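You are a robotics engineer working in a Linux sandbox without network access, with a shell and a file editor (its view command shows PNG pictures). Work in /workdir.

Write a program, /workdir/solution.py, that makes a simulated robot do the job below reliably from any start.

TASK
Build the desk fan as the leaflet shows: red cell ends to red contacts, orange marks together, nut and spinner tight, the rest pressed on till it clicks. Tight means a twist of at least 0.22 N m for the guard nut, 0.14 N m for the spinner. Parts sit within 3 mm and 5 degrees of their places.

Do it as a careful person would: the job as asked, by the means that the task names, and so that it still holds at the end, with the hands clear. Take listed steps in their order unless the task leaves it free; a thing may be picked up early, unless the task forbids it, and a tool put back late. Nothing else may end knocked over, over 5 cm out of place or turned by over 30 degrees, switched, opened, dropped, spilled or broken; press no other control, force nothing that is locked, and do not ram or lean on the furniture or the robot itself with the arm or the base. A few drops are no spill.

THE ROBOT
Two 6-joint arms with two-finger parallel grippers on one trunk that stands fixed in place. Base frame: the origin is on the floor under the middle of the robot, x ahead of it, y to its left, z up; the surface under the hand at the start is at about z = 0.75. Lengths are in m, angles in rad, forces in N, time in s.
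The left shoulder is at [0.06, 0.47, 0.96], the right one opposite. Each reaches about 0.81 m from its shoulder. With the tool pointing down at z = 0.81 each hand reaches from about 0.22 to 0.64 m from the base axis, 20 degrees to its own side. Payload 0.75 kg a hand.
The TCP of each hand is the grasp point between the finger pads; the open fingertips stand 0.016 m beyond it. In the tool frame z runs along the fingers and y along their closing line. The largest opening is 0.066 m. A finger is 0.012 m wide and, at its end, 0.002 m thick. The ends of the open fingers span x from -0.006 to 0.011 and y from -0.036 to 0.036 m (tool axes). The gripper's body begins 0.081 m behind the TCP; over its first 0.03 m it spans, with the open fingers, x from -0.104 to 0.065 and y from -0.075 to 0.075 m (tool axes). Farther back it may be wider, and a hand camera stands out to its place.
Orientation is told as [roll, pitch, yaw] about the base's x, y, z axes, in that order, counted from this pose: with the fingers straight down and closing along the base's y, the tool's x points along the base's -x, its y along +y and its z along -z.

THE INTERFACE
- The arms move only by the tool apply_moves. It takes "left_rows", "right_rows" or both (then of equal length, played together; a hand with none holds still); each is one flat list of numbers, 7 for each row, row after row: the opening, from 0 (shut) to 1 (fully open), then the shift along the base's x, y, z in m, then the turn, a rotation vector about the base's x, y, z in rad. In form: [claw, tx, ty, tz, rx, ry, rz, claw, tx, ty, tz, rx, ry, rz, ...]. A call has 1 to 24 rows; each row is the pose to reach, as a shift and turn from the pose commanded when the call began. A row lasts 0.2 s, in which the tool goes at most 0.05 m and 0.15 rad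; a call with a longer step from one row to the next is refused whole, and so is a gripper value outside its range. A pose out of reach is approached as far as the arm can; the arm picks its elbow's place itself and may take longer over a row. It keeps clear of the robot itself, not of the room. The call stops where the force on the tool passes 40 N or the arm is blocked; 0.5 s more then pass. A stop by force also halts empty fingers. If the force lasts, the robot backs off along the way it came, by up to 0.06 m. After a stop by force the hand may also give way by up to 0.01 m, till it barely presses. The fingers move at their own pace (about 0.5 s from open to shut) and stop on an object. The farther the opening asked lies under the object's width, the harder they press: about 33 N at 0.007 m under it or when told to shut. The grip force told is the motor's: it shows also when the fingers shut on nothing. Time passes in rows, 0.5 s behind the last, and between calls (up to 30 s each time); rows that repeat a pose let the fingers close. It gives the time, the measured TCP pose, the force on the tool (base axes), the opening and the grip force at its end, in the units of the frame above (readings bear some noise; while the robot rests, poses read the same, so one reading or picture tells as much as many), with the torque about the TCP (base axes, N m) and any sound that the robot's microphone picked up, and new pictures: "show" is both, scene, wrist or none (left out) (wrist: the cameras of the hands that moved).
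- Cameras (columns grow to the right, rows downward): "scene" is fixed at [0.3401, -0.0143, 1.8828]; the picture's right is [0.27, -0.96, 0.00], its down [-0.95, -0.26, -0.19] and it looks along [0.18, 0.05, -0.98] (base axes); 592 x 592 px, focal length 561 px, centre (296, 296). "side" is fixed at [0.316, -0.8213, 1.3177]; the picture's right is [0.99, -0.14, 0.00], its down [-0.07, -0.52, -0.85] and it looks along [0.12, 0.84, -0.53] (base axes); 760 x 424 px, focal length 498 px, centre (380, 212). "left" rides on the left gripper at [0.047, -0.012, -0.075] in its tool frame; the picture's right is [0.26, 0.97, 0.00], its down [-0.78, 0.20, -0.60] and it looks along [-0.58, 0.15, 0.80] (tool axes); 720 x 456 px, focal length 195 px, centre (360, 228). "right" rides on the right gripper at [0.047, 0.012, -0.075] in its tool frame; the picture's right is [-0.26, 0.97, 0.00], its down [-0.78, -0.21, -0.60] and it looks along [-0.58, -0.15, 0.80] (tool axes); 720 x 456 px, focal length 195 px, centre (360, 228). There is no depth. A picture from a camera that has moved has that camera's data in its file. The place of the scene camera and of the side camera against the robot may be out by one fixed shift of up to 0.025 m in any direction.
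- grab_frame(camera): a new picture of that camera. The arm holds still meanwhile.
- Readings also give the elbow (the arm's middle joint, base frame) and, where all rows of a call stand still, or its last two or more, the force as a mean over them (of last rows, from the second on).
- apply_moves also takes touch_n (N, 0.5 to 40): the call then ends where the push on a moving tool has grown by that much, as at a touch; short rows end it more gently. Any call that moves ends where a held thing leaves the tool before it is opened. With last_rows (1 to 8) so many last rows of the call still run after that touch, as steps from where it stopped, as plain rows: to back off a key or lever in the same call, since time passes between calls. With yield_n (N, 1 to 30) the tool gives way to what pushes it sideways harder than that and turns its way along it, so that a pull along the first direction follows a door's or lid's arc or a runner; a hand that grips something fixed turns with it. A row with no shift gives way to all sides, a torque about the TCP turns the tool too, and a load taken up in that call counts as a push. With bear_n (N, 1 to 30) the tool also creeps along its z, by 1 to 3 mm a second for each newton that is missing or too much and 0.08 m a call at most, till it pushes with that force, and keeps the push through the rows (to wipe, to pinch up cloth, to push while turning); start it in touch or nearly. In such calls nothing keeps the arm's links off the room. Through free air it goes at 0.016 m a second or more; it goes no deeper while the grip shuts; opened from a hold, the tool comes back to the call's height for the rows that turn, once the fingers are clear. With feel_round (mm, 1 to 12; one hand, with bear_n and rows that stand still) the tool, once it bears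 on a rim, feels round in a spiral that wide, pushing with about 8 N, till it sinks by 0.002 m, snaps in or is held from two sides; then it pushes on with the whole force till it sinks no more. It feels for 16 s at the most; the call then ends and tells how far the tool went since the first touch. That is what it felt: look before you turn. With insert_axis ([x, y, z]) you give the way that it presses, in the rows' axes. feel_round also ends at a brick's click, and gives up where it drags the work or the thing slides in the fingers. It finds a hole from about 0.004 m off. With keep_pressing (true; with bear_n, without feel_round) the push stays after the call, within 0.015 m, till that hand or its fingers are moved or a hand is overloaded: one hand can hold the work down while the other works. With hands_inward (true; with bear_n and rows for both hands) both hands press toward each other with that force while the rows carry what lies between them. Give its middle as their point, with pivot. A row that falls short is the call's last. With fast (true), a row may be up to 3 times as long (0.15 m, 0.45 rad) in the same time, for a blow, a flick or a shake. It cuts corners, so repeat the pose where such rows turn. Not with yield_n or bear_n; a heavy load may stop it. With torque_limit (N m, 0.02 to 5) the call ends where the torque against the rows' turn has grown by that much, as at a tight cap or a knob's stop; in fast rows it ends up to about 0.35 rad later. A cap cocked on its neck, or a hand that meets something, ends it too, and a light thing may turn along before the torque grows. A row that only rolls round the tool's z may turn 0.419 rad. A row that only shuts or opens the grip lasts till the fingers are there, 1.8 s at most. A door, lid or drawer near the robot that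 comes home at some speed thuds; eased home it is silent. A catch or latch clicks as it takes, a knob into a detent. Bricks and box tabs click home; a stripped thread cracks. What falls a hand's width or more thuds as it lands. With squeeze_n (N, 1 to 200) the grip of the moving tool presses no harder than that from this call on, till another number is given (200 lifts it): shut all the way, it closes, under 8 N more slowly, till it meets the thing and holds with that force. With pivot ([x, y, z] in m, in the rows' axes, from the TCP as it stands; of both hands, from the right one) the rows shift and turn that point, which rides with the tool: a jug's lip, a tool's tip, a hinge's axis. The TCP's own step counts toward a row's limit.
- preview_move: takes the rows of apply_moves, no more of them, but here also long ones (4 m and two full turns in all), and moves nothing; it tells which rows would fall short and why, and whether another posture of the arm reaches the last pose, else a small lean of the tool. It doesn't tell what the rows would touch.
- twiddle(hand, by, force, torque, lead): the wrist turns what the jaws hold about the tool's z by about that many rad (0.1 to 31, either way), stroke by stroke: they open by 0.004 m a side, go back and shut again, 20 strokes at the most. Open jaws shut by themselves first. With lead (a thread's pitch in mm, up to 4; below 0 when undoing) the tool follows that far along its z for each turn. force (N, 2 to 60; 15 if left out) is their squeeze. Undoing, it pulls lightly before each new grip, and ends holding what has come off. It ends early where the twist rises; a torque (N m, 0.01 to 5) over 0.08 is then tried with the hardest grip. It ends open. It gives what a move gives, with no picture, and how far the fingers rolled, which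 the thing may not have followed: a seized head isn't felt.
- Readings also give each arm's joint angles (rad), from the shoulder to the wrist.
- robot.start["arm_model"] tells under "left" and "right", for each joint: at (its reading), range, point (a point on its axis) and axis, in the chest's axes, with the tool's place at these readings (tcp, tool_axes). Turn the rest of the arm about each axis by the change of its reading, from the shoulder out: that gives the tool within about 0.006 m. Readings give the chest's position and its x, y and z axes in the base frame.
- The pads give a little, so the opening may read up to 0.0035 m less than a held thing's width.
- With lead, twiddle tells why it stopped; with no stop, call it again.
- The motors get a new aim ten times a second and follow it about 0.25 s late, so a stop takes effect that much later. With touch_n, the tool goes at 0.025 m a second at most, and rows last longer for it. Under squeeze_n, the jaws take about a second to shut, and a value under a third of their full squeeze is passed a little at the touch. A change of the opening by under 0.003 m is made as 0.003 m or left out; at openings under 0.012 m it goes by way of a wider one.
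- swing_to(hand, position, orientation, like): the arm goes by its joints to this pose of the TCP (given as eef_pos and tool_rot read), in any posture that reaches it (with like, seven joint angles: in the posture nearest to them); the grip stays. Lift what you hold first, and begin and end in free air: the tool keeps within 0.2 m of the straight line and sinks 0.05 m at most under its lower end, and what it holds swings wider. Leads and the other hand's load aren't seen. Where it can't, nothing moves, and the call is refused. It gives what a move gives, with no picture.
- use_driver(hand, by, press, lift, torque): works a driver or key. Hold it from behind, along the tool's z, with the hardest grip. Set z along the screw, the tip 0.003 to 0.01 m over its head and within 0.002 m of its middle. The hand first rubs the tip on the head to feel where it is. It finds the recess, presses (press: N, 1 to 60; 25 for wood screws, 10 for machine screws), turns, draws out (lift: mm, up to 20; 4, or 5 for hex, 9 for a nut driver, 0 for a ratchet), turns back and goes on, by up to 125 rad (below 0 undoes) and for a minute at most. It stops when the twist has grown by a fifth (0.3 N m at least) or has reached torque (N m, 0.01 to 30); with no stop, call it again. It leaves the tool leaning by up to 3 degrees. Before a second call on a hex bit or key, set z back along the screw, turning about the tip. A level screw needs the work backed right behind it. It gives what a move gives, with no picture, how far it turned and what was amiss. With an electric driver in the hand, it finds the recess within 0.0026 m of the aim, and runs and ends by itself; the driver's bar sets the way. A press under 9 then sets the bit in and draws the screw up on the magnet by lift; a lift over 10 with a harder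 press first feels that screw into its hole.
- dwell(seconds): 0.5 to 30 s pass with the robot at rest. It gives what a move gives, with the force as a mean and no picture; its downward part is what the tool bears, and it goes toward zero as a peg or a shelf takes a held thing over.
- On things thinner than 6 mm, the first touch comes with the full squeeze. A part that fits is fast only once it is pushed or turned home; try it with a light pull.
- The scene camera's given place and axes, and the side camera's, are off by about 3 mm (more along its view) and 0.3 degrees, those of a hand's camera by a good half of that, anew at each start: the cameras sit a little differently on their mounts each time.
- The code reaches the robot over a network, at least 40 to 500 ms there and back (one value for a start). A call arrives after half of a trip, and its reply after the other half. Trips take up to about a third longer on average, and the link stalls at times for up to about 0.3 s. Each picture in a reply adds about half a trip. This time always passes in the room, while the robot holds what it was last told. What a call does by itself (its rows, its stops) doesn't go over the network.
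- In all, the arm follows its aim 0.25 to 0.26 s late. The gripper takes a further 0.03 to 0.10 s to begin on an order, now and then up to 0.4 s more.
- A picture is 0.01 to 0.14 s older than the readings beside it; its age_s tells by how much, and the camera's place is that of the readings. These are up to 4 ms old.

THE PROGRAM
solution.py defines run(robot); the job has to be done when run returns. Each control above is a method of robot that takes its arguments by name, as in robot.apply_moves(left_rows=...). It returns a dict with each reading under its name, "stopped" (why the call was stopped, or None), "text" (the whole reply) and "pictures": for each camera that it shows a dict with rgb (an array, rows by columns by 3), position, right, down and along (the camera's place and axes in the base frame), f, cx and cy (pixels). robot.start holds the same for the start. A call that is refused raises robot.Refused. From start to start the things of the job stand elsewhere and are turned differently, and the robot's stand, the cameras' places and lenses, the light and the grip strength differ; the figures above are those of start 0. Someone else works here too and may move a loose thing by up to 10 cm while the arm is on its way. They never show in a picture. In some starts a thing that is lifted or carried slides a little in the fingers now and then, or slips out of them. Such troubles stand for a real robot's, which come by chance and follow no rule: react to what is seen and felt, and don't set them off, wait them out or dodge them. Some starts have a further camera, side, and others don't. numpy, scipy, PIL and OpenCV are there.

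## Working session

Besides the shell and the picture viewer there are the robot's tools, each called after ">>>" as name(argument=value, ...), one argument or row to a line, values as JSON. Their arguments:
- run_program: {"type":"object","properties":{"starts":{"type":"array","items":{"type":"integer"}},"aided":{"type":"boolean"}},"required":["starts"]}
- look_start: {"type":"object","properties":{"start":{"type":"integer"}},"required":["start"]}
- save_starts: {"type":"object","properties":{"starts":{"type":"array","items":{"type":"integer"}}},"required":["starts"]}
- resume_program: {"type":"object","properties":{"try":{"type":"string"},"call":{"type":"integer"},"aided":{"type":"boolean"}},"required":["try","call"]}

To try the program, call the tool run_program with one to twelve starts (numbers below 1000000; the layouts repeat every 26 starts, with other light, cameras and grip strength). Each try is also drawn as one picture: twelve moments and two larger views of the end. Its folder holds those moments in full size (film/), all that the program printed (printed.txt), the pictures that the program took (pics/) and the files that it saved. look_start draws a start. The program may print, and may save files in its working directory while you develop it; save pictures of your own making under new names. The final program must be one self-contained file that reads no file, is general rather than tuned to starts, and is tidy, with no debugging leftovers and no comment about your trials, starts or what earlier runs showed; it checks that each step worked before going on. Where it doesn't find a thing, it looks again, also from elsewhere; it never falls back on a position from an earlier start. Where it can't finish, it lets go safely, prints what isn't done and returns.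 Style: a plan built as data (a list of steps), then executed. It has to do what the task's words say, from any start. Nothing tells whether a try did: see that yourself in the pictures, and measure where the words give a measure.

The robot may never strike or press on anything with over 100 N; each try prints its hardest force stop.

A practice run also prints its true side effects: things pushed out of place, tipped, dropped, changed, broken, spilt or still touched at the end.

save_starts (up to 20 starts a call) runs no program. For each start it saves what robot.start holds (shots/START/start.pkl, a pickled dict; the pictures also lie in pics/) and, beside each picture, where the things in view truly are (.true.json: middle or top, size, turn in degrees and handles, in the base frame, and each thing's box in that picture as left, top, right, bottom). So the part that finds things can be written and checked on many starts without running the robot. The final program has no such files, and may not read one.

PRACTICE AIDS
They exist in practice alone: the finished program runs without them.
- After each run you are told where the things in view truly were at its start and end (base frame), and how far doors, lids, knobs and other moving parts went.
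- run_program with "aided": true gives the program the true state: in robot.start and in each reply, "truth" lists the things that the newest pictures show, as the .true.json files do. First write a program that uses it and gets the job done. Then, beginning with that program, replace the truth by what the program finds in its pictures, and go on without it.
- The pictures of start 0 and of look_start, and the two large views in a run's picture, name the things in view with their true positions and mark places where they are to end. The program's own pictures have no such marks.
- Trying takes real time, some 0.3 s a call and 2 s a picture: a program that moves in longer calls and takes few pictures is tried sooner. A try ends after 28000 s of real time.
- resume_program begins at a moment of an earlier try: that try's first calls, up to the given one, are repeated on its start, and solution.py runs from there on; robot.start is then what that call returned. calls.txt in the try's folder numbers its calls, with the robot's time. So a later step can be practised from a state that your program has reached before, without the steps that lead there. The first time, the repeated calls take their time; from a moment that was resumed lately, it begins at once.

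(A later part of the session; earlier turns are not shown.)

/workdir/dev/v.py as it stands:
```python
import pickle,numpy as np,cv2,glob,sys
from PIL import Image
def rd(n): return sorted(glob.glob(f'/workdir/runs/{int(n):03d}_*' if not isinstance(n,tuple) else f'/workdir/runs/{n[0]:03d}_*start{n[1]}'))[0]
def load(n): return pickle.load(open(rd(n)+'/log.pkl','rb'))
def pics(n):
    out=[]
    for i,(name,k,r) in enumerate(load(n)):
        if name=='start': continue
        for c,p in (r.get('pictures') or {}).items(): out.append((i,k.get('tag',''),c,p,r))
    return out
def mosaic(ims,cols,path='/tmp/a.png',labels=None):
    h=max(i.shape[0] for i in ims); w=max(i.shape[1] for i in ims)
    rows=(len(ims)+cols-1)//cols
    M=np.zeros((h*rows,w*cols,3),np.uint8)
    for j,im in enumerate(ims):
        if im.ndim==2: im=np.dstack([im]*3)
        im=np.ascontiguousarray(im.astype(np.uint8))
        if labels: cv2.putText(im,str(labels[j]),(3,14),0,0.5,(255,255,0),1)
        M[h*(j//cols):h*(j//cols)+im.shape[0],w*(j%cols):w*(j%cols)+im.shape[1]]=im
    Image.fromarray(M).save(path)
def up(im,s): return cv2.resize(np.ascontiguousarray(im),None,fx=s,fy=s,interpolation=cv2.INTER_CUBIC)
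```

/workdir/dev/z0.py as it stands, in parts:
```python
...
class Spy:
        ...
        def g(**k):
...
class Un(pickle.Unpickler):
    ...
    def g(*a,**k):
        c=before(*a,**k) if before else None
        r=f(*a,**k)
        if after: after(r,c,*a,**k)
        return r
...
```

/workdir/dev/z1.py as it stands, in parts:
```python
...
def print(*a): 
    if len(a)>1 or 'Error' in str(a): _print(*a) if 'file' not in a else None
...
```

>>> run_program(
  starts=[185,186,187,188,189,190,191,192,193,194,195,196],
  aided=false,
)

```text
start 185: the program ran to its end; ended at 910 s after 619 calls; force stops 0; side effects: none; picture: runs/053_start185/film.png
truly, at the start (base frame, m): desk fan base middle [0.43, -0.07, 0.763], turned -167.0 degrees; deep guard middle [0.652, 0.134, 0.772], turned 76.0 degrees; propeller middle [0.714, -0.439, 0.761], turned 16.0 degrees; battery cell middle [0.444, 0.339, 0.759], turned -28.0 degrees; battery cell middle [0.47, 0.062, 0.759], turned 136.0 degrees; base lid middle [0.608, 0.392, 0.763], turned -51.0 degrees; speed wheel middle [0.312, 0.083, 0.759], turned -171.0 degrees; column middle [0.476, -0.189, 0.793], turned -166.0 degrees; motor pod middle [0.597, -0.026, 0.8], turned -157.0 degrees; guard nut middle [0.494, -0.397, 0.758], turned -42.0 degrees; spinner middle [0.38, -0.194, 0.758], turned -146.0 degrees; domed guard middle [0.623, -0.252, 0.771], turned 105.0 degrees; hub cap middle [0.416, 0.401, 0.759], turned 63.0 degrees; cell rest middle [0.513, 0.09, 0.754], turned -90.0 degrees; cell rest middle [0.513, 0.195, 0.754], turned -90.0 degrees
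truly, at the end (base frame, m): desk fan base middle [0.302, -0.019, 0.763], turned -170.0 degrees; deep guard middle [0.301, -0.02, 0.895], turned 2.0 degrees; propeller middle [0.3, -0.018, 0.907], turned 58.0 degrees; battery cell middle [0.308, -0.057, 0.764], turned -171.0 degrees; battery cell middle [0.296, 0.018, 0.764], turned -171.0 degrees; base lid middle [0.302, -0.019, 0.783], turned -170.0 degrees; speed wheel middle [0.257, -0.028, 0.79], turned 174.0 degrees; column middle [0.302, -0.02, 0.798], turned -163.0 degrees; motor pod middle [0.302, -0.02, 0.88], turned 127.0 degrees; guard nut middle [0.302, -0.02, 0.884], turned -26.0 degrees; spinner middle [0.302, -0.02, 0.928], turned -135.0 degrees; domed guard middle [0.301, -0.02, 0.933], turned 143.0 degrees; hub cap middle [0.301, -0.02, 0.956], turned -16.0 degrees
The fan is built.
calls 619 sim 910.2 wall 1372 cpu 34

start 186: the program ran to its end; ended at 1115 s after 668 calls; force stops 0; side effects: none; picture: runs/053_start186/film.png
truly, at the start (base frame, m): desk fan base middle [0.52, -0.004, 0.763], turned -90.0 degrees; deep guard middle [0.6, 0.163, 0.772], turned -89.0 degrees; propeller middle [0.533, -0.339, 0.761], turned 90.0 degrees; battery cell middle [0.398, 0.065, 0.759], turned -172.0 degrees; battery cell middle [0.374, 0.408, 0.759], turned 137.0 degrees; base lid middle [0.574, 0.336, 0.763], turned -89.0 degrees; speed wheel middle [0.378, 0.239, 0.759], turned 35.0 degrees; column middle [0.648, 0.011, 0.793], turned -94.0 degrees; motor pod middle [0.544, -0.46, 0.8], turned -118.0 degrees; guard nut middle [0.304, -0.17, 0.758], turned -154.0 degrees; spinner middle [0.386, -0.184, 0.758], turned 161.0 degrees; domed guard middle [0.602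, -0.167, 0.771], turned -92.0 degrees; hub cap middle [0.523, 0.481, 0.759], turned -180.0 degrees; cell rest middle [0.463, 0.245, 0.754], turned -90.0 degrees; cell rest middle [0.463, 0.14, 0.754], turned -90.0 degrees
truly, at the end (base frame, m): desk fan base middle [0.302, -0.045, 0.763], turned 129.0 degrees; deep guard middle [0.301, -0.045, 0.895], turned 161.0 degrees; propeller middle [0.299, -0.046, 0.907], turned 114.0 degrees; battery cell middle [0.271, -0.07, 0.764], turned 129.0 degrees; battery cell middle [0.331, -0.022, 0.764], turned 129.0 degrees; base lid middle [0.302, -0.045, 0.783], turned 130.0 degrees; speed wheel middle [0.272, -0.01, 0.79], turned -31.0 degrees; column middle [0.301, -0.046, 0.798], turned -101.0 degrees; motor pod middle [0.301, -0.046, 0.88], turned -109.0 degrees; guard nut middle [0.301, -0.046, 0.884], turned 132.0 degrees; spinner middle [0.301, -0.046, 0.928], turned 156.0 degrees; domed guard middle [0.301, -0.045, 0.933], turned -60.0 degrees; hub cap middle [0.301, -0.045, 0.956], turned 104.0 degrees
The fan is built.
calls 668 sim 1114.7 wall 1545 cpu 36

start 187: the program ran to its end; ended at 1183 s after 688 calls; force stops 0; side effects: none; picture: runs/053_start187/film.png
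truly, at the start (base frame, m): desk fan base middle [0.464, -0.05, 0.763], turned -90.0 degrees; deep guard middle [0.579, 0.134, 0.772], turned -82.0 degrees; propeller middle [0.644, -0.397, 0.761], turned 75.0 degrees; battery cell middle [0.332, -0.04, 0.759], turned -151.0 degrees; battery cell middle [0.274, 0.441, 0.759], turned 87.0 degrees; base lid middle [0.653, 0.34, 0.763], turned 42.0 degrees; speed wheel middle [0.341, 0.041, 0.759], turned 128.0 degrees; column middle [0.459, -0.397, 0.793], turned -108.0 degrees; motor pod middle [0.63, -0.032, 0.8], turned 19.0 degrees; guard nut middle [0.377, -0.213, 0.758], turned 179.0 degrees; spinner middle [0.276, -0.279, 0.758], turned 33.0 degrees; domed guard middle [0.555, -0.218, 0.771], turned -85.0 degrees; hub cap middle [0.364, 0.364, 0.759], turned -79.0 degrees; cell rest middle [0.413, 0.195, 0.754], turned -90.0 degrees; cell rest middle [0.413, 0.09, 0.754], turned -90.0 degrees
truly, at the end (base frame, m): desk fan base middle [0.298, -0.016, 0.763], turned -116.0 degrees; deep guard middle [0.3, -0.017, 0.895], turned 170.0 degrees; propeller middle [0.297, -0.018, 0.907], turned 119.0 degrees; battery cell middle [0.334, -0.034, 0.764], turned -115.0 degrees; battery cell middle [0.265, 0.0, 0.764], turned -116.0 degrees; base lid middle [0.298, -0.016, 0.783], turned -116.0 degrees; speed wheel middle [0.279, -0.058, 0.79], turned 97.0 degrees; column middle [0.299, -0.017, 0.798], turned -84.0 degrees; motor pod middle [0.299, -0.017, 0.88], turned -64.0 degrees; guard nut middle [0.299, -0.017, 0.884], turned 161.0 degrees; spinner middle [0.299, -0.017, 0.928], turned 22.0 degrees; domed guard middle [0.3, -0.017, 0.933], turned -52.0 degrees; hub cap middle [0.3, -0.017, 0.956],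 turned -116.0 degrees; cell rest middle [0.413, 0.195, 0.754], turned -90.0 degrees
second cell: the second cell does not go on
The fan is built.
calls 688 sim 1182.5 wall 1597 cpu 41

start 188: the program ran to its end; ended at 1213 s after 688 calls; force stops 3, the hardest at 51 N; side effects: none; picture: runs/053_start188/film.png
truly, at the start (base frame, m): desk fan base middle [0.514, 0.001, 0.763], turned -90.0 degrees; deep guard middle [0.596, 0.182, 0.772], turned -92.0 degrees; propeller middle [0.569, -0.376, 0.761], turned 41.0 degrees; battery cell middle [0.532, 0.308, 0.759], turned -151.0 degrees; battery cell middle [0.287, 0.096, 0.759], turned -7.0 degrees; base lid middle [0.603, 0.452, 0.763], turned -58.0 degrees; speed wheel middle [0.359, 0.179, 0.759], turned 170.0 degrees; column middle [0.339, -0.26, 0.793], turned -77.0 degrees; motor pod middle [0.459, -0.21, 0.8], turned -89.0 degrees; guard nut middle [0.335, -0.061, 0.758], turned 120.0 degrees; spinner middle [0.396, -0.237, 0.758], turned 161.0 degrees; domed guard middle [0.593, -0.165, 0.771], turned -90.0 degrees; hub cap middle [0.338, 0.316, 0.759], turned 82.0 degrees; cell rest middle [0.463, 0.245, 0.754], turned -90.0 degrees; cell rest middle [0.463, 0.14, 0.754], turned -90.0 degrees
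truly, at the end (base frame, m): desk fan base middle [0.305, -0.052, 0.763], turned 165.0 degrees; deep guard middle [0.306, -0.053, 0.895], turned 170.0 degrees; propeller middle [0.303, -0.053, 0.907], turned 74.0 degrees; battery cell middle [0.315, -0.017, 0.764], turned 164.0 degrees; battery cell middle [0.295, -0.09, 0.764], turned 165.0 degrees; base lid middle [0.305, -0.052, 0.783], turned 165.0 degrees; speed wheel middle [0.261, -0.041, 0.79], turned 106.0 degrees; column middle [0.305, -0.053, 0.798], turned -89.0 degrees; motor pod middle [0.305, -0.053, 0.88], turned -96.0 degrees; guard nut middle [0.305, -0.053, 0.884], turned 53.0 degrees; spinner middle [0.305, -0.053, 0.928], turned 173.0 degrees; domed guard middle [0.306, -0.053, 0.933], turned -61.0 degrees; hub cap middle [0.306, -0.053, 0.956], turned -28.0 degrees
motor pod: the motor pod slipped in the right hand
The fan is built.
calls 688 sim 1213.0 wall 1687 cpu 41

start 189: the program ran to its end; ended at 1106 s after 687 calls; force stops 0; side effects: none; picture: runs/053_start189/film.png
truly, at the start (base frame, m): desk fan base middle [0.514, 0.0, 0.763], turned -90.0 degrees; deep guard middle [0.574, 0.176, 0.772], turned -92.0 degrees; propeller middle [0.552, -0.365, 0.761], turned -169.0 degrees; battery cell middle [0.334, 0.141, 0.762], turned -45.0 degrees; battery cell middle [0.308, 0.342, 0.759], turned -71.0 degrees; base lid middle [0.722, 0.369, 0.763], turned -22.0 degrees; speed wheel middle [0.477, 0.284, 0.759], turned -92.0 degrees; column middle [0.474, -0.244, 0.793], turned 119.0 degrees; motor pod middle [0.351, -0.096, 0.8], turned -129.0 degrees; guard nut middle [0.498, -0.509, 0.758], turned 138.0 degrees; spinner middle [0.471, -0.109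, 0.758], turned -13.0 degrees; domed guard middle [0.643, -0.18, 0.771], turned -89.0 degrees; hub cap middle [0.338, 0.487, 0.759], turned -35.0 degrees; cell rest middle [0.363, 0.15, 0.754], turned -98.0 degrees; cell rest middle [0.463, 0.14, 0.754], turned -90.0 degrees
truly, at the end (base frame, m): desk fan base middle [0.29, -0.019, 0.763], turned -65.0 degrees; deep guard middle [0.291, -0.018, 0.895], turned -78.0 degrees; propeller middle [0.293, -0.02, 0.907], turned -123.0 degrees; battery cell middle [0.257, -0.035, 0.764], turned -64.0 degrees; battery cell middle [0.325, -0.002, 0.764], turned -65.0 degrees; base lid middle [0.29, -0.019, 0.783], turned -63.0 degrees; speed wheel middle [0.312, -0.059, 0.79], turned -140.0 degrees; column middle [0.291, -0.018, 0.798], turned 128.0 degrees; motor pod middle [0.291, -0.018, 0.88], turned -129.0 degrees; guard nut middle [0.291, -0.018, 0.884], turned 165.0 degrees; spinner middle [0.291, -0.018, 0.928], turned 4.0 degrees; domed guard middle [0.291, -0.018, 0.933], turned -48.0 degrees; hub cap middle [0.291, -0.018, 0.956], turned -138.0 degrees; cell rest middle [0.363, 0.15, 0.754], turned -98.0 degrees
hub cap: the hub cap slipped in the left hand
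hub cap: the hub cap is not on its place
hub cap: the hub cap is not on its place
The fan is built.
calls 687 sim 1106.4 wall 1605 cpu 115

start 190: the program ran to its end; ended at 948 s after 630 calls; force stops 1, the hardest at 40 N; side effects: none; picture: runs/053_start190/film.png
truly, at the start (base frame, m): desk fan base middle [0.336, -0.195, 0.763], turned 89.0 degrees; deep guard middle [0.557, 0.118, 0.772], turned -92.0 degrees; propeller middle [0.575, -0.431, 0.761], turned -83.0 degrees; battery cell middle [0.324, 0.211, 0.759], turned -44.0 degrees; battery cell middle [0.445, -0.05, 0.759], turned 69.0 degrees; base lid middle [0.658, 0.305, 0.763], turned 11.0 degrees; speed wheel middle [0.406, 0.385, 0.759], turned -45.0 degrees; column middle [0.607, -0.007, 0.793], turned 146.0 degrees; motor pod middle [0.516, -0.084, 0.8], turned 74.0 degrees; guard nut middle [0.439, -0.352, 0.758], turned -52.0 degrees; spinner middle [0.338, -0.456, 0.758], turned -143.0 degrees; domed guard middle [0.523, -0.221, 0.771], turned -93.0 degrees; hub cap middle [0.295, -0.034, 0.759], turned -97.0 degrees; cell rest middle [0.413, 0.09, 0.754], turned -90.0 degrees; cell rest middle [0.413, 0.195, 0.754], turned -90.0 degrees
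truly, at the end (base frame, m): desk fan base middle [0.3, -0.032, 0.763], turned -7.0 degrees; deep guard middle [0.3, -0.031, 0.895], turned -55.0 degrees; propeller middle [0.303, -0.03, 0.907], turned -53.0 degrees; battery cell middle [0.296, -0.069, 0.764], turned -6.0 degrees; battery cell middle [0.305, 0.007, 0.764], turned -6.0 degrees; base lid middle [0.3, -0.032, 0.783], turned -7.0 degrees; speed wheel middle [0.346, -0.037, 0.79], turned -126.0 degrees; column middle [0.3, -0.031, 0.798], turned 13.0 degrees; motor pod middle [0.3, -0.031, 0.88], turned 60.0 degrees; guard nut middle [0.3, -0.031, 0.884], turned -77.0 degrees; spinner middle [0.3, -0.031, 0.928], turned -42.0 degrees; domed guard middle [0.3, -0.031, 0.933], turned -62.0 degrees; hub cap middle [0.3, -0.031, 0.956], turned -47.0 degrees; cell rest middle [0.413, 0.195, 0.754], turned -90.0 degrees
The fan is built.
calls 630 sim 948.4 wall 1384 cpu 37

start 191: the program ran to its end; ended at 1179 s after 641 calls; force stops 1, the hardest at 40 N; side effects: none; picture: runs/053_start191/film.png
truly, at the start (base frame, m): desk fan base middle [0.514, 0.0, 0.763], turned -90.0 degrees; deep guard middle [0.648, 0.176, 0.772], turned -88.0 degrees; propeller middle [0.572, -0.428, 0.761], turned 117.0 degrees; battery cell middle [0.321, 0.018, 0.759], turned 111.0 degrees; battery cell middle [0.366, 0.257, 0.759], turned -1.0 degrees; base lid middle [0.589, 0.387, 0.763], turned 7.0 degrees; speed wheel middle [0.52, 0.116, 0.759], turned 155.0 degrees; column middle [0.304, 0.172, 0.793], turned 81.0 degrees; motor pod middle [0.288, -0.112, 0.8], turned -124.0 degrees; guard nut middle [0.418, -0.311, 0.758], turned -28.0 degrees; spinner middle [0.488, -0.131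, 0.758], turned 1.0 degrees; domed guard middle [0.604, -0.168, 0.771], turned -94.0 degrees; hub cap middle [0.56, 0.532, 0.759], turned 149.0 degrees; cell rest middle [0.463, 0.245, 0.754], turned -90.0 degrees; cell rest middle [0.463, 0.14, 0.754], turned -90.0 degrees
truly, at the end (base frame, m): desk fan base middle [0.308, -0.033, 0.763], turned -133.0 degrees; deep guard middle [0.309, -0.034, 0.895], turned -78.0 degrees; propeller middle [0.308, -0.036, 0.907], turned 157.0 degrees; battery cell middle [0.337, -0.06, 0.764], turned -133.0 degrees; battery cell middle [0.281, -0.008, 0.764], turned -134.0 degrees; base lid middle [0.308, -0.033, 0.783], turned -133.0 degrees; speed wheel middle [0.278, -0.068, 0.79], turned 107.0 degrees; column middle [0.309, -0.034, 0.798], turned 56.0 degrees; motor pod middle [0.309, -0.034, 0.88], turned -146.0 degrees; guard nut middle [0.309, -0.034, 0.884], turned -19.0 degrees; spinner middle [0.309, -0.034, 0.928], turned 6.0 degrees; domed guard middle [0.309, -0.034, 0.933], turned -56.0 degrees; hub cap middle [0.309, -0.034, 0.956], turned 78.0 degrees
The fan is built.
calls 641 sim 1178.7 wall 1641 cpu 34

start 192: the program ran to its end; ended at 2348 s after 1061 calls; force stops 1, the hardest at 41 N; side effects: none; picture: runs/053_start192/film.png
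truly, at the start (base frame, m): desk fan base middle [0.559, -0.018, 0.763], turned -86.0 degrees; deep guard middle [0.587, 0.192, 0.772], turned 13.0 degrees; propeller middle [0.599, -0.442, 0.761], turned 174.0 degrees; battery cell middle [0.357, 0.136, 0.759], turned -38.0 degrees; battery cell middle [0.419, -0.108, 0.759], turned -77.0 degrees; base lid middle [0.709, 0.4, 0.763], turned 99.0 degrees; speed wheel middle [0.33, 0.228, 0.759], turned -125.0 degrees; column middle [0.484, -0.267, 0.793], turned 156.0 degrees; motor pod middle [0.379, -0.308, 0.8], turned 58.0 degrees; guard nut middle [0.47, -0.412, 0.758], turned 32.0 degrees; spinner middle [0.4, -0.197, 0.758], turned 46.0 degrees; domed guard middle [0.617, -0.23, 0.771], turned 178.0 degrees; hub cap middle [0.529, 0.372, 0.759], turned -88.0 degrees; cell rest middle [0.463, 0.14, 0.754], turned -90.0 degrees; cell rest middle [0.463, 0.245, 0.754], turned -90.0 degrees
truly, at the end (base frame, m): desk fan base middle [0.307, -0.009, 0.763], turned -64.0 degrees; deep guard middle [0.308, -0.009, 0.895], turned -12.0 degrees; propeller middle [0.31, -0.01, 0.907], turned -122.0 degrees; battery cell middle [0.274, -0.025, 0.764], turned -64.0 degrees; battery cell middle [0.342, 0.008, 0.764], turned -63.0 degrees; base lid middle [0.307, -0.009, 0.783], turned -64.0 degrees; speed wheel middle [0.328, -0.05, 0.79], turned -123.0 degrees; column middle [0.308, -0.009, 0.798], turned 148.0 degrees; motor pod middle [0.308, -0.009, 0.88], turned 91.0 degrees; guard nut middle [0.308, -0.009, 0.884], turned 47.0 degrees; spinner middle [0.308, -0.009, 0.935], turned 110.0 degrees; domed guard middle [0.617, -0.23, 0.771], turned 178.0 degrees; hub cap middle [0.529, 0.372, 0.759], turned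 -88.0 degrees
base: the base is not where it was
first cell: the first cell slipped in the left hand
column: the fan has turned
column: the column is not on its place
column: the column is not on its place
column: the column is not on its place
column: the column is not on its place
motor pod: the motor pod is not on its place
motor pod: the motor pod is not on its place
motor pod: the motor pod is not on its place
motor pod: the motor pod is not on its place
motor pod: the motor pod is not on its place
propeller: the propeller is not on its place
spinner: the spinner sits badly in the fingers
spinner: the spinner sits badly in the fingers
spinner: the spinner is not on its place
spinner: the spinner is not where it was
spinner: the spinner is not where it was
spinner: there is no way to get hold of the spinner
spinner: there is no way to get hold of the spinner
spinner: there is no way to get hold of the spinner
Not done: spinner, domed guard, hub cap
calls 1061 sim 2348.2 wall 3034 cpu 452

start 193: the program ran to its end; ended at 957 s after 634 calls; force stops 0; side effects: none; picture: runs/053_start193/film.png
truly, at the start (base frame, m): desk fan base middle [0.514, 0.0, 0.763], turned -90.0 degrees; deep guard middle [0.586, 0.173, 0.772], turned -89.0 degrees; propeller middle [0.598, -0.443, 0.761], turned 172.0 degrees; battery cell middle [0.36, 0.225, 0.759], turned 145.0 degrees; battery cell middle [0.385, 0.082, 0.759], turned 117.0 degrees; base lid middle [0.672, 0.375, 0.763], turned -28.0 degrees; speed wheel middle [0.357, 0.322, 0.759], turned -52.0 degrees; column middle [0.638, 0.037, 0.793], turned -108.0 degrees; motor pod middle [0.374, -0.107, 0.8], turned 139.0 degrees; guard nut middle [0.316, -0.226, 0.758], turned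 -167.0 degrees; spinner middle [0.475, -0.327, 0.758], turned 106.0 degrees; domed guard middle [0.589, -0.203, 0.771], turned -102.0 degrees; hub cap middle [0.525, 0.325, 0.759], turned -171.0 degrees; cell rest middle [0.463, 0.245, 0.754], turned -90.0 degrees; cell rest middle [0.463, 0.14, 0.754], turned -90.0 degrees
truly, at the end (base frame, m): desk fan base middle [0.301, -0.082, 0.763], turned 105.0 degrees; deep guard middle [0.3, -0.083, 0.895], turned 153.0 degrees; propeller middle [0.3, -0.085, 0.907], turned 177.0 degrees; battery cell middle [0.264, -0.092, 0.764], turned 105.0 degrees; battery cell middle [0.337, -0.073, 0.764], turned 104.0 degrees; base lid middle [0.301, -0.082, 0.783], turned 105.0 degrees; speed wheel middle [0.288, -0.038, 0.79], turned 167.0 degrees; column middle [0.3, -0.082, 0.798], turned 50.0 degrees; motor pod middle [0.3, -0.082, 0.88], turned 46.0 degrees; guard nut middle [0.3, -0.082, 0.884], turned 98.0 degrees; spinner middle [0.3, -0.082, 0.928], turned 58.0 degrees; domed guard middle [0.3, -0.083, 0.933], turned -67.0 degrees; hub cap middle [0.3, -0.083, 0.956], turned 114.0 degrees
base: the base is not where it was
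The fan is built.
calls 634 sim 957.1 wall 1386 cpu 40

start 194: the program ran to its end; ended at 1067 s after 747 calls; force stops 0; side effects: none; picture: runs/053_start194/film.png
truly, at the start (base frame, m): desk fan base middle [0.509, 0.013, 0.763], turned -89.0 degrees; deep guard middle [0.644, 0.206, 0.772], turned 76.0 degrees; propeller middle [0.679, -0.409, 0.761], turned 104.0 degrees; battery cell middle [0.397, -0.191, 0.759], turned -111.0 degrees; battery cell middle [0.432, 0.301, 0.762], turned -40.0 degrees; base lid middle [0.715, 0.404, 0.763], turned -90.0 degrees; speed wheel middle [0.373, 0.442, 0.759], turned 13.0 degrees; column middle [0.334, -0.036, 0.793], turned -26.0 degrees; motor pod middle [0.383, 0.118, 0.8], turned 81.0 degrees; guard nut middle [0.464, -0.189, 0.758], turned -106.0 degrees; spinner middle [0.471, -0.347, 0.758], turned -40.0 degrees; domed guard middle [0.611, -0.165, 0.771], turned -101.0 degrees; hub cap middle [0.309, 0.293, 0.759], turned -130.0 degrees; cell rest middle [0.463, 0.14, 0.754], turned -90.0 degrees; cell rest middle [0.445, 0.259, 0.754], turned -112.0 degrees
truly, at the end (base frame, m): desk fan base middle [0.306, -0.017, 0.763], turned -87.0 degrees; deep guard middle [0.307, -0.017, 0.895], turned -159.0 degrees; propeller middle [0.306, -0.02, 0.907], turned 166.0 degrees; battery cell middle [0.269, -0.019, 0.764], turned -87.0 degrees; base lid middle [0.306, -0.017, 0.783], turned -87.0 degrees; speed wheel middle [0.31, -0.063, 0.79], turned 16.0 degrees; column middle [0.307, -0.017, 0.798], turned -36.0 degrees; motor pod middle [0.307, -0.017, 0.88], turned 42.0 degrees; guard nut middle [0.307, -0.017, 0.884], turned -112.0 degrees; spinner middle [0.307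, -0.017, 0.928], turned 5.0 degrees; domed guard middle [0.307, -0.017, 0.933], turned -71.0 degrees; hub cap middle [0.307, -0.017, 0.956], turned -94.0 degrees
base: it found no way there; nothing moved
second cell: the second cell does not go on
lid: the lid sits badly in the fingers
The fan is built.
calls 746 sim 1067.1 wall 1555 cpu 55

start 195: the program ran to its end; ended at 1147 s after 652 calls; force stops 0; side effects: none; picture: runs/053_start195/film.png
truly, at the start (base frame, m): desk fan base middle [0.48, -0.049, 0.763], turned -91.0 degrees; deep guard middle [0.535, 0.17, 0.772], turned -89.0 degrees; propeller middle [0.713, -0.326, 0.761], turned -98.0 degrees; battery cell middle [0.287, 0.131, 0.759], turned 15.0 degrees; battery cell middle [0.288, 0.048, 0.759], turned -28.0 degrees; base lid middle [0.588, 0.397, 0.763], turned 131.0 degrees; speed wheel middle [0.352, 0.36, 0.759], turned 37.0 degrees; column middle [0.382, -0.21, 0.793], turned -60.0 degrees; motor pod middle [0.332, -0.035, 0.8], turned -18.0 degrees; guard nut middle [0.365, -0.362, 0.758], turned -45.0 degrees; spinner middle [0.547, -0.422, 0.758], turned -178.0 degrees; domed guard middle [0.524, -0.218, 0.771], turned -94.0 degrees; hub cap middle [0.333, 0.222, 0.759], turned -5.0 degrees; cell rest middle [0.413, 0.195, 0.754], turned -90.0 degrees; cell rest middle [0.413, 0.09, 0.754], turned -90.0 degrees
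truly, at the end (base frame, m): desk fan base middle [0.304, -0.05, 0.763], turned -116.0 degrees; deep guard middle [0.306, -0.051, 0.895], turned -172.0 degrees; propeller middle [0.308, -0.05, 0.907], turned -68.0 degrees; battery cell middle [0.271, -0.034, 0.764], turned -116.0 degrees; battery cell middle [0.34, -0.067, 0.764], turned -116.0 degrees; base lid middle [0.304, -0.05, 0.783], turned -116.0 degrees; speed wheel middle [0.286, -0.092, 0.79], turned -22.0 degrees; column middle [0.306, -0.05, 0.798], turned -87.0 degrees; motor pod middle [0.306, -0.05, 0.88], turned -75.0 degrees; guard nut middle [0.306, -0.05, 0.884], turned -66.0 degrees; spinner middle [0.306, -0.05, 0.928], turned -150.0 degrees; domed guard middle [0.306, -0.051, 0.933], turned -55.0 degrees; hub cap middle [0.306, -0.051, 0.956], turned 19.0 degrees; cell rest middle [0.413, 0.195, 0.754], turned -90.0 degrees
motor pod: the motor pod slipped in the right hand
The fan is built.
calls 652 sim 1146.9 wall 1574 cpu 44

start 196: the program ran to its end; ended at 957 s after 616 calls; force stops 0; side effects: none; picture: runs/053_start196/film.png
truly, at the start (base frame, m): desk fan base middle [0.443, -0.045, 0.763], turned 180.0 degrees; deep guard middle [0.548, 0.12, 0.772], turned -88.0 degrees; propeller middle [0.526, -0.462, 0.761], turned -82.0 degrees; battery cell middle [0.317, 0.111, 0.759], turned -9.0 degrees; battery cell middle [0.426, 0.296, 0.759], turned 62.0 degrees; base lid middle [0.627, 0.338, 0.763], turned -6.0 degrees; speed wheel middle [0.392, 0.37, 0.759], turned -155.0 degrees; column middle [0.596, 0.003, 0.793], turned 101.0 degrees; motor pod middle [0.289, -0.071, 0.8], turned -27.0 degrees; guard nut middle [0.571, -0.101,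 0.758], turned 57.0 degrees; spinner middle [0.374, -0.179, 0.758], turned -54.0 degrees; domed guard middle [0.546, -0.24, 0.771], turned -92.0 degrees; hub cap middle [0.488, 0.434, 0.759], turned -157.0 degrees; cell rest middle [0.413, 0.195, 0.754], turned -90.0 degrees; cell rest middle [0.413, 0.09, 0.754], turned -90.0 degrees
truly, at the end (base frame, m): desk fan base middle [0.299, -0.054, 0.763], turned -119.0 degrees; deep guard middle [0.3, -0.055, 0.895], turned -165.0 degrees; propeller middle [0.302, -0.054, 0.907], turned -42.0 degrees; battery cell middle [0.267, -0.037, 0.764], turned -119.0 degrees; battery cell middle [0.333, -0.073, 0.764], turned -119.0 degrees; base lid middle [0.299, -0.054, 0.783], turned -118.0 degrees; speed wheel middle [0.278, -0.096, 0.79], turned 131.0 degrees; column middle [0.3, -0.055, 0.798], turned -37.0 degrees; motor pod middle [0.3, -0.055, 0.88], turned -57.0 degrees; guard nut middle [0.3, -0.055, 0.884], turned 32.0 degrees; spinner middle [0.3, -0.055, 0.928], turned 53.0 degrees; domed guard middle [0.3, -0.055, 0.933], turned -50.0 degrees; hub cap middle [0.3, -0.055, 0.956], turned 145.0 degrees; cell rest middle [0.413, 0.195, 0.754], turned -90.0 degrees
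The fan is built.
calls 616 sim 957.0 wall 1419 cpu 36
```

```bash
cd /workdir; dev/S 053_start194 | tr '|' '\n' | sed -n '1,/== speed/p'; dev/S 053_start192 | tr '|' '\n' | sed -n '/== speed/,$p' | grep -v overview | cut -c1-110 | head -90
```

```text
## 053_start194: 0 == base t=0
3 overview missing ['base', 'cell1', 'cell2', 'lid'] -> ['pod', 'nut']
5 adopt pod 0.8 [379.6 105.6 750.] tilt 0 []
17 adopt nut 0.88 [459.9 -199.4 750.] tilt 0 []
27 take column r 0.8 51/0/0/-6 > 31/0/0/-6
50 take base l 5.3 59/5/6/49 > 56/8/1/9
62 refit base 0.78 338 [-1.1 2.7 -7.1 1.5 6.1 2.7] vs truth 
67 REFUSED swing_to it found no way there; nothing moved
78 overview missing ['base'] -> ['base']
79 overview missing ['base'] -> ['base']
81 adopt base 0.95 [287.6 -72. 750.] tilt 0 []
84 take pod l 1.4 48/0/0/-11 > 49/0/0/9
109 take base l 6.7 55/0/0/-32 > 52/0/0/-27
133 == first cell t=210
134 take cell1 r 5.9 43/0/0/-30 > 49/0/0/-35
155 laid [0.7 -0.5 0.8]
162 inspect cell1 [0.1 -0.7 0.6] err ['snap']
163 == second cell t=250
164 take cell2 l 5.8 41/4/1/15 > 56/0/0/21
185 refit cell2 0.83 121 [0.1 -0. -0.3 12.1 2.2 0.6] vs truth 
187 refit base 0.37 398 [1.3 1.4 13.9 -3.6 -6.8 0.3] vs truth 
187 TROUBLE the second cell does not go on
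199 adopt cell2 0.74 [340.4 154.6 759.] tilt 90 []
199 overview missing ['cell2'] -> []
202 adopt cell2 1.08 [341.6 154.3 759.] tilt 90 []
202 take cell2 l 8.4 42/7/4/32 > 56/7/3/21
220 laid [0.8 0.1 0.3]
227 inspect cell2 [0.5 1. 2.1] err ['snap']
228 == lid t=348
229 take lid l 5.8 66/30/12/21 > 54/24/-22/-40
242 refit lid 0.11 239 [0. -0. -0.1 -0. 0. -0.] vs truth 
242 TROUBLE the lid sits badly in the fingers
255 adopt lid 0.98 [521.8 0.5 750.] tilt 0 []
255 overview missing ['lid'] -> []
258 take lid l 5.7 66/24/-5/-11 > 55/2/-24/-84
278 laid [1.2 1.2 0.2]
283 inspect lid [0.3 1.1 0.2] err []
283 tamp
285 inspect lid [0.2 0.9 0.1] err []
296 inspect lid [0.2 0. 0.2] err ['snap']
297 == speed wheel t=445
199 == speed wheel t=345
200 take wheel l 2.6 37/7/4/33 > 60/8/1/6
218 laid [3. 0.6 0.7]
225 inspect wheel [0.2 -0.4 0.3] err ['snap']
226 == column t=379
227 take column r 1.3 46/0/0/1 > 52/0/0/0
242 TROUBLE the fan has turned
254 adopt column 0.86 [439.4 -128.4 750.] tilt 0 []
257 adopt column 0.84 [439.3 -128.9 750.] tilt 0 []
257 take column r 1.4 51/0/0/2 > 52/0/0/40
274 laid [0.6 0.8 0.7]
281 refit column 0.14 95 [0.2 0.3 0.6 0.2 -0.5 -0.] vs truth 
281 TROUBLE the column is not on its place
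306 tamp
311 refit column 0.23 94 [-0. -0. 0. -0. 0. -0.] vs truth 
311 TROUBLE the column is not on its place
336 tamp
341 refit column 0.25 95 [0.2 0. 0.7 0.1 -0.1 -0.] vs truth 
341 TROUBLE the column is not on its place
366 tamp
371 refit column 0.28 93 [0.1 -0.1 0.1 -0. -0. -0.] vs truth 
371 TROUBLE the column is not on its place
396 tamp
399 inspect column [0.1 -1.1 0.3] err ['snap']
411 inspect column [0. -0.8 0.2] err []
412 == motor pod t=873
413 take pod r 0.1 35/0/0/2 > 52/0/0/0
430 refit pod 0.24 203 [-0.4 -0.7 -1.9 -1.1 0.7 0.] vs truth 
436 refit pod 0.29 204 [-0.3 -0.6 -1.7 -1.1 0.7 0.] vs truth 
436 laid [0.6 0.8 1.2]
444 refit pod 0.15 158 [0.5 0.4 0.7 1.1 -0.4 0.] vs truth 
444 TROUBLE the motor pod is not on its place
468 tamp
473 refit pod 0.27 180 [0.1 0. -0.1 0. -0.1 0.] vs truth 
473 TROUBLE the motor pod is not on its place
498 tamp
503 refit pod 0.3 186 [0. 0. -0.1 -0.1 -0. -0.] vs truth 
503 TROUBLE the motor pod is not on its place
528 tamp
533 refit pod 0.28 182 [0. 0. 0. -0. -0. 0.] vs truth 
533 TROUBLE the motor pod is not on its place
558 tamp
563 inspect pod [0.6 -2.2 0.8] err ['snap']
575 refit pod 0.16 144 [0.6 -0.2 2.5 -0.5 -0.7 0.] vs truth 
575 TROUBLE the motor pod is not on its place
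600 tamp
603 inspect pod [0.8 -1. 0.6] err []
616 inspect pod [0.7 -0.8 0.6] err []
617 == deep guard t=1333
618 take deep l 0.1 55/0/0/43 > 51/0/0/29
638 laid [0.7 0.9 0.3]
643 inspect deep [0.2 -0.1 0.1] err []
644 == guard nut t=1366
645 take nut r 2.2 41/0/0/3 > 52/0/0/0
660 refit nut 0.29 176 [-0.2 -0.3 -0.3 -1.1 0.8 -0.] vs truth 
665 laid [0.6 8.9 0.1]
671 refit nut 0.28 126 [0.6 0.5 -0.8 0.6 -0.8 -0.] vs truth 
671 inspect nut [0. 6.3 0.2] err []
749 tighten True 0.48
754 refit nut 0.3 126 [0. -0.1 0.7 0. 0.1 0.] vs truth 
755 == propeller t=1548
756 take prop r 0.3 54/0/0/3 > 51/0/0/0
779 laid [0.3 -0.5 0.4]
785 TROUBLE the propeller is not on its place
813 inspect prop [0.3 -0.7 0.7] err []
814 == spinner t=1653
815 take spinner r 1.7 43/0/0/1 > 51/0/0/-2
827 refit spinner 0.14 82 [0. -0. -0. 0. -0. 0.] vs truth 
827 TROUBLE the spinner sits badly in the fingers
840 adopt spinner 0.96 [315.5 -249.8 750.] tilt 0 []
843 adopt spinner 1.01 [315.9 -250.8 750.] tilt 0 []
843 take spinner r 1.8 34/0/0/1 > 51/0/0/58
855 refit spinner 0.05 81 [0. -0. 0. 0. -0. 0.] vs truth 
855 TROUBLE the spinner sits badly in the fingers
868 adopt spinner 0.94 [315.1 -250.5 750.] tilt 0 []
871 adopt spinner 0.99 [315.6 -251.5 750.] tilt 0 []
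871 take spinner r 2.1 34/0/0/-2 > 51/0/0/-42
883 refit spinner 0.28 80 [0.1 -0.2 -1.2 -4.2 -0.8 0.] vs truth 
889 refit spinner 0.29 79 [-0. 0.1 -0.4 -1. -0.1 0.] vs truth 
889 laid [0.6 6.5 1.1]
895 refit spinner 0.06 103 [1.3 -0.1 0. 1.5 -0.4 -0.] vs truth 
895 TROUBLE the spinner is not on its place
900 adopt spinner 0.63 [920.5 157. 763.7] tilt 90 []
906 adopt spinner 0.63 [919. 156.9 763.7] tilt 90 []
918 adopt spinner 0.62 [340.3 -41.2 783.7] tilt 90 []
923 adopt spinner 0.72 [447.5 129.2 763.7] tilt 90 []
923 take spinner l RELAY 6.3 52/-4/28/-60 > 45/-20/41/115
927 refit spinner 0.03 73 [-0.3 -0.3 0.4 0. 0. -0.] vs truth 
927 TROUBLE the spinner is not where it was
933 adopt spinner 0.63 [919.9 157.2 763.7] tilt 90 []
```

```bash
cd /workdir && dev/M 053_start192 f242 f281 f444 f827; grep -E "look (5|7|9|11|13|1[5-9]|2[0-7]) " runs/053_start192/log.txt; dev/R 053_start192 227 243 | grep -E "#"
```

```text
  # look 5 base:80 cell1:76 lid:90 wheel:95 deep:84 dome:72 cap:87
  # look 7 base:89 cell1:81 lid:81 wheel:77 deep:82 cap:83
  # look 9 cell1:82 lid:97 wheel:84 deep:83 cap:85
  # look 11 base:68 cell1:59 cell2:58 lid:84 column:35 pod:50 deep:82 nut:30 prop:54 spinner:71 dome:52 cap:88
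  # look 13 base:93 lid:87 deep:77
  # look 17 base:65 cell2:76 lid:49 column:59 pod:64 deep:49 nut:71 prop:74 spinner:80 dome:55
  # look 19 base:73 cell2:76 column:43 deep:60 prop:42 spinner:60 dome:45
  # look 21 cell2:79 column:62 pod:57 nut:67 prop:92 spinner:56 dome:47
  # look 23 base:65 cell1:60 cell2:73 lid:48 wheel:28 column:58 pod:57 deep:29 nut:77 prop:82 spinner:67 dome:57 cap:16
  # look 25 base:63 prop:85 dome:39
  # look 26 base:83 cell1:71 cell2:71 lid:92 wheel:92 column:56 pod:68 deep:86 nut:72 spinner:89 dome:86 cap:88
 # look 227 base:86 lid:93 column:57 pod:65 deep:87 nut:76 prop:88 spinner:90 dome:86 cap:87
 # tool moved [0.3 -0.1 -0.7 -0. -0.2 -0. ]
 # refit column 0.64 116 [-0.2 -0.1 0.1 0. 0. 0. ] vs truth 
 # look 232 base:58 column:64 pod:66 nut:63 prop:77 spinner:48 dome:43
 # settled [0.2 -0.3 0.6 -0.1 0.1 0.1]
 # tool moved [0. -0.5 0.3 -0.1 -0.1 0. ]
 # refit column 0.47 112 [0.2 -0.2 -0.2 -0.3 -0.1 -0. ] vs truth 
 # look 240 column:47 nut:61 prop:67 spinner:40 dome:14
 # tool moved [0.5 -0.6 0.2 0.1 0.1 -0.1]
 # refit column 0.33 113 [-0.1 -0.2 -0.2 -0.2 0.1 0. ] vs truth 
 # refit base 0.47 208 [0.4 0.1 0.3 -0. -0. 0. ] vs truth 
 # look 242 lid:59 wheel:-0 column:33 deep:54 spinner:50 dome:55 cap:51
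```

View /tmp/a.png

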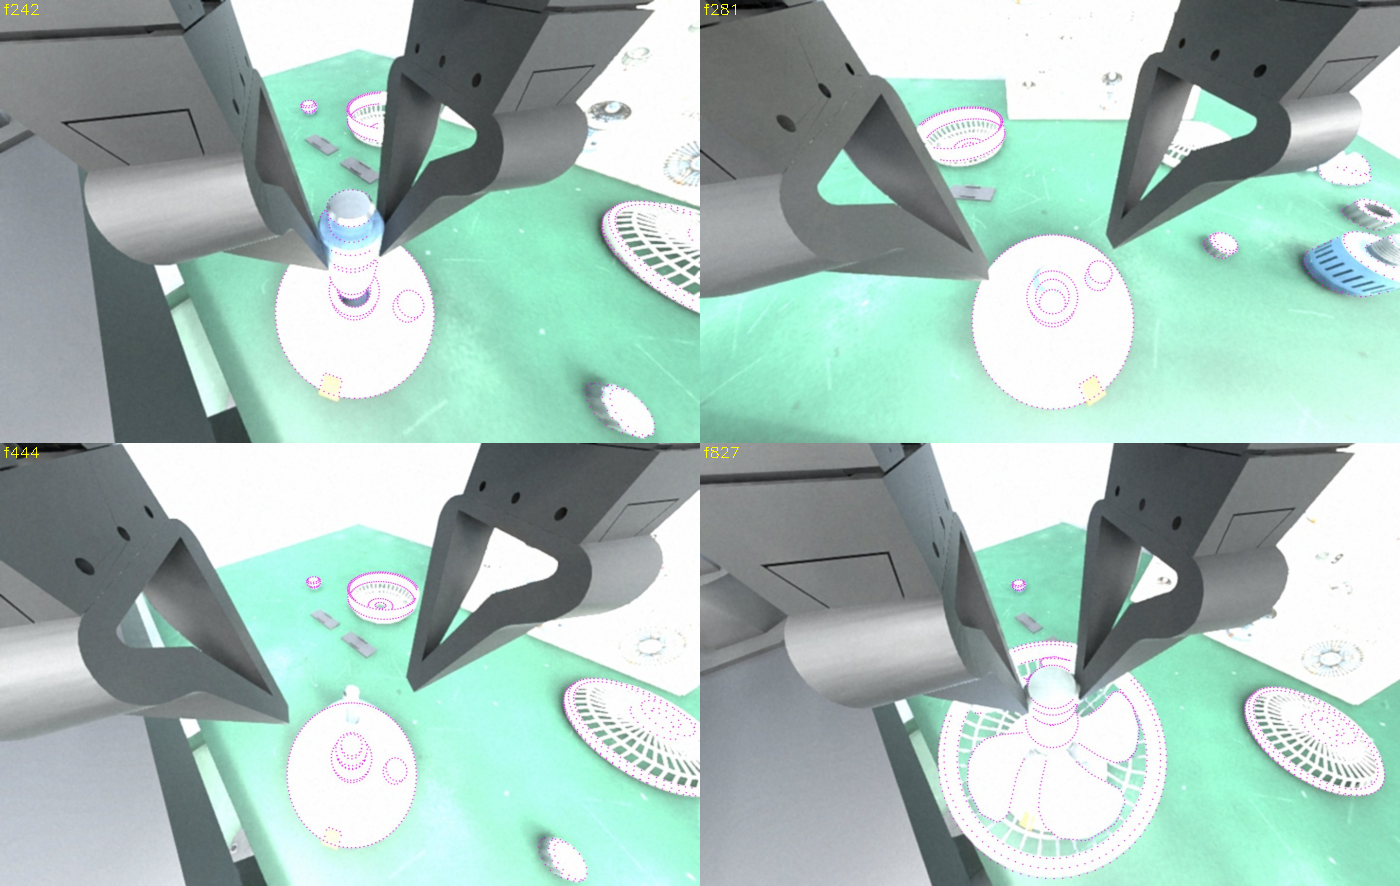

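```bash
cd /workdir/dev && cat > t35.py <<'E'
import glob,numpy as np,re
from PIL import Image
D={}
for d in sorted(glob.glob('/workdir/runs/*/pics'))+glob.glob('/workdir/shots/*/pics'):
    s=int(re.findall(r'(\d+)/pics',d)[0])
    if s in D: continue
    v=[]
    for c in('left','right','scene','side'):
        f=glob.glob(d+f'/000_{c}.png')
        if not f: v.append(0); continue
        im=np.array(Image.open(f[0]).convert('RGB')).astype(float); g=(im[...,1]>1.15*im[...,0])&(im[...,1]>1.05*im[...,2])
        v.append(int(np.median(im[...,1][g])) if g.sum()>500 else -1)
    D[s]=v
A=np.array(list(D.values())); print(len(A))
for k in range(4): print(np.percentile(A[A[:,k]>0,k],[0,2,10,50,90,95,98,100]))
print(sorted(D.items(),key=lambda x:-max(x[1][:3]))[:16]); print(sorted(D.items(),key=lambda x:min(x[1][:3]))[:10]); print(np.corrcoef(np.log(A[:,:3]).T))
E
python t35.py
```

```text
111
[ 78.   86.2  96.  111.  132.  136.5 140.6 148. ]
[ 82.   88.2 100.  117.  143.  147.  153.6 251. ]
[ 80.   85.2  91.  102.  117.  122.5 124.8 133. ]
[ 44.   78.   82.   95.  115.  119.5 123.  130. ]
[(192, [107, 251, 88, 78]), (24, [137, 182, 133, 122]), (194, [130, 154, 122, 110]), (186, [113, 152, 117, 106]), (110, [100, 150, 105, 99]), (22, [148, 135, 92, 111]), (35, [125, 147, 106, 117]), (16, [134, 147, 99, 104]), (145, [146, 115, 116, 115]), (15, [115, 146, 101, 78]), (126, [126, 145, 120, 105]), (130, [119, 144, 105, 117]), (181, [113, 144, 104, 107]), (56, [117, 143, 111, 105]), (70, [129, 142, 109, 114]), (179, [137, 141, 112, 122])]
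[(25, [78, 135, 95, 82]), (39, [99, 110, 80, 114]), (21, [103, 82, 90, 86]), (118, [82, 113, 102, 82]), (112, [112, 83, 86, 78]), (189, [104, 120, 83, 97]), (190, [98, 110, 85, 92]), (1, [86, 113, 94, 99]), (31, [115, 107, 86, 85]), (164, [87, 92, 104, 103])]
[[1.         0.31196046 0.37292977]
 [0.31196046 1.         0.2711501 ]
 [0.37292977 0.2711501  1.        ]]
```

```bash
cd /workdir/dev && python - <<'E'
import glob,numpy as np
from PIL import Image
from v import mosaic
fs=['/workdir/runs/053_start192/pics/000_right.png','/workdir/runs/053_start192/pics/000_left.png','/workdir/shots/24/pics/000_right.png']
mosaic([np.array(Image.open(f).convert('RGB').resize((480,304))) for f in fs],3,labels=['192r','192l','24r'])
E
```

```text
(no output)
```

View /tmp/a.png

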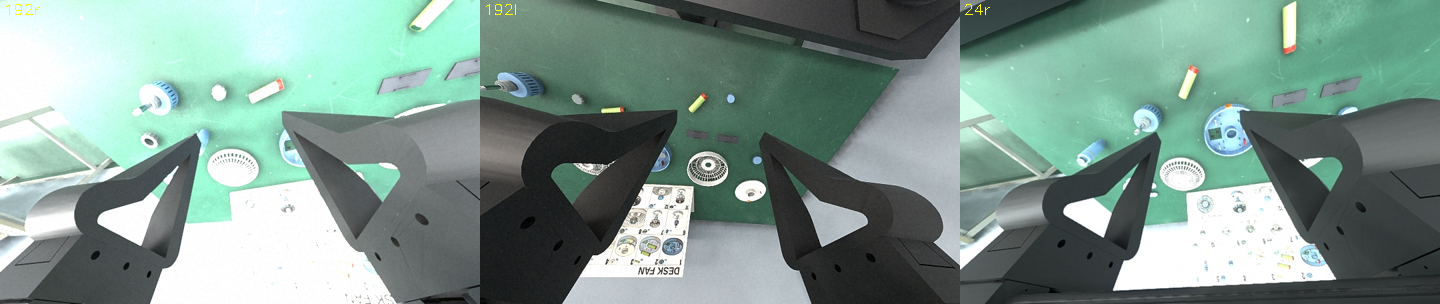

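```bash
cd /workdir && ls runs/053_start194/v0{18,19,2}*.jpg | sed 's/.*v0//;s/.jpg//' | tr '\n' ' '; dev/M 053_start194 185 187 227 242 270 272
```

```text
185 187 199 202 204 212 214 220 227 229 231 239 242 255 258 260 268 270 272 278 283 285 296 298 
```

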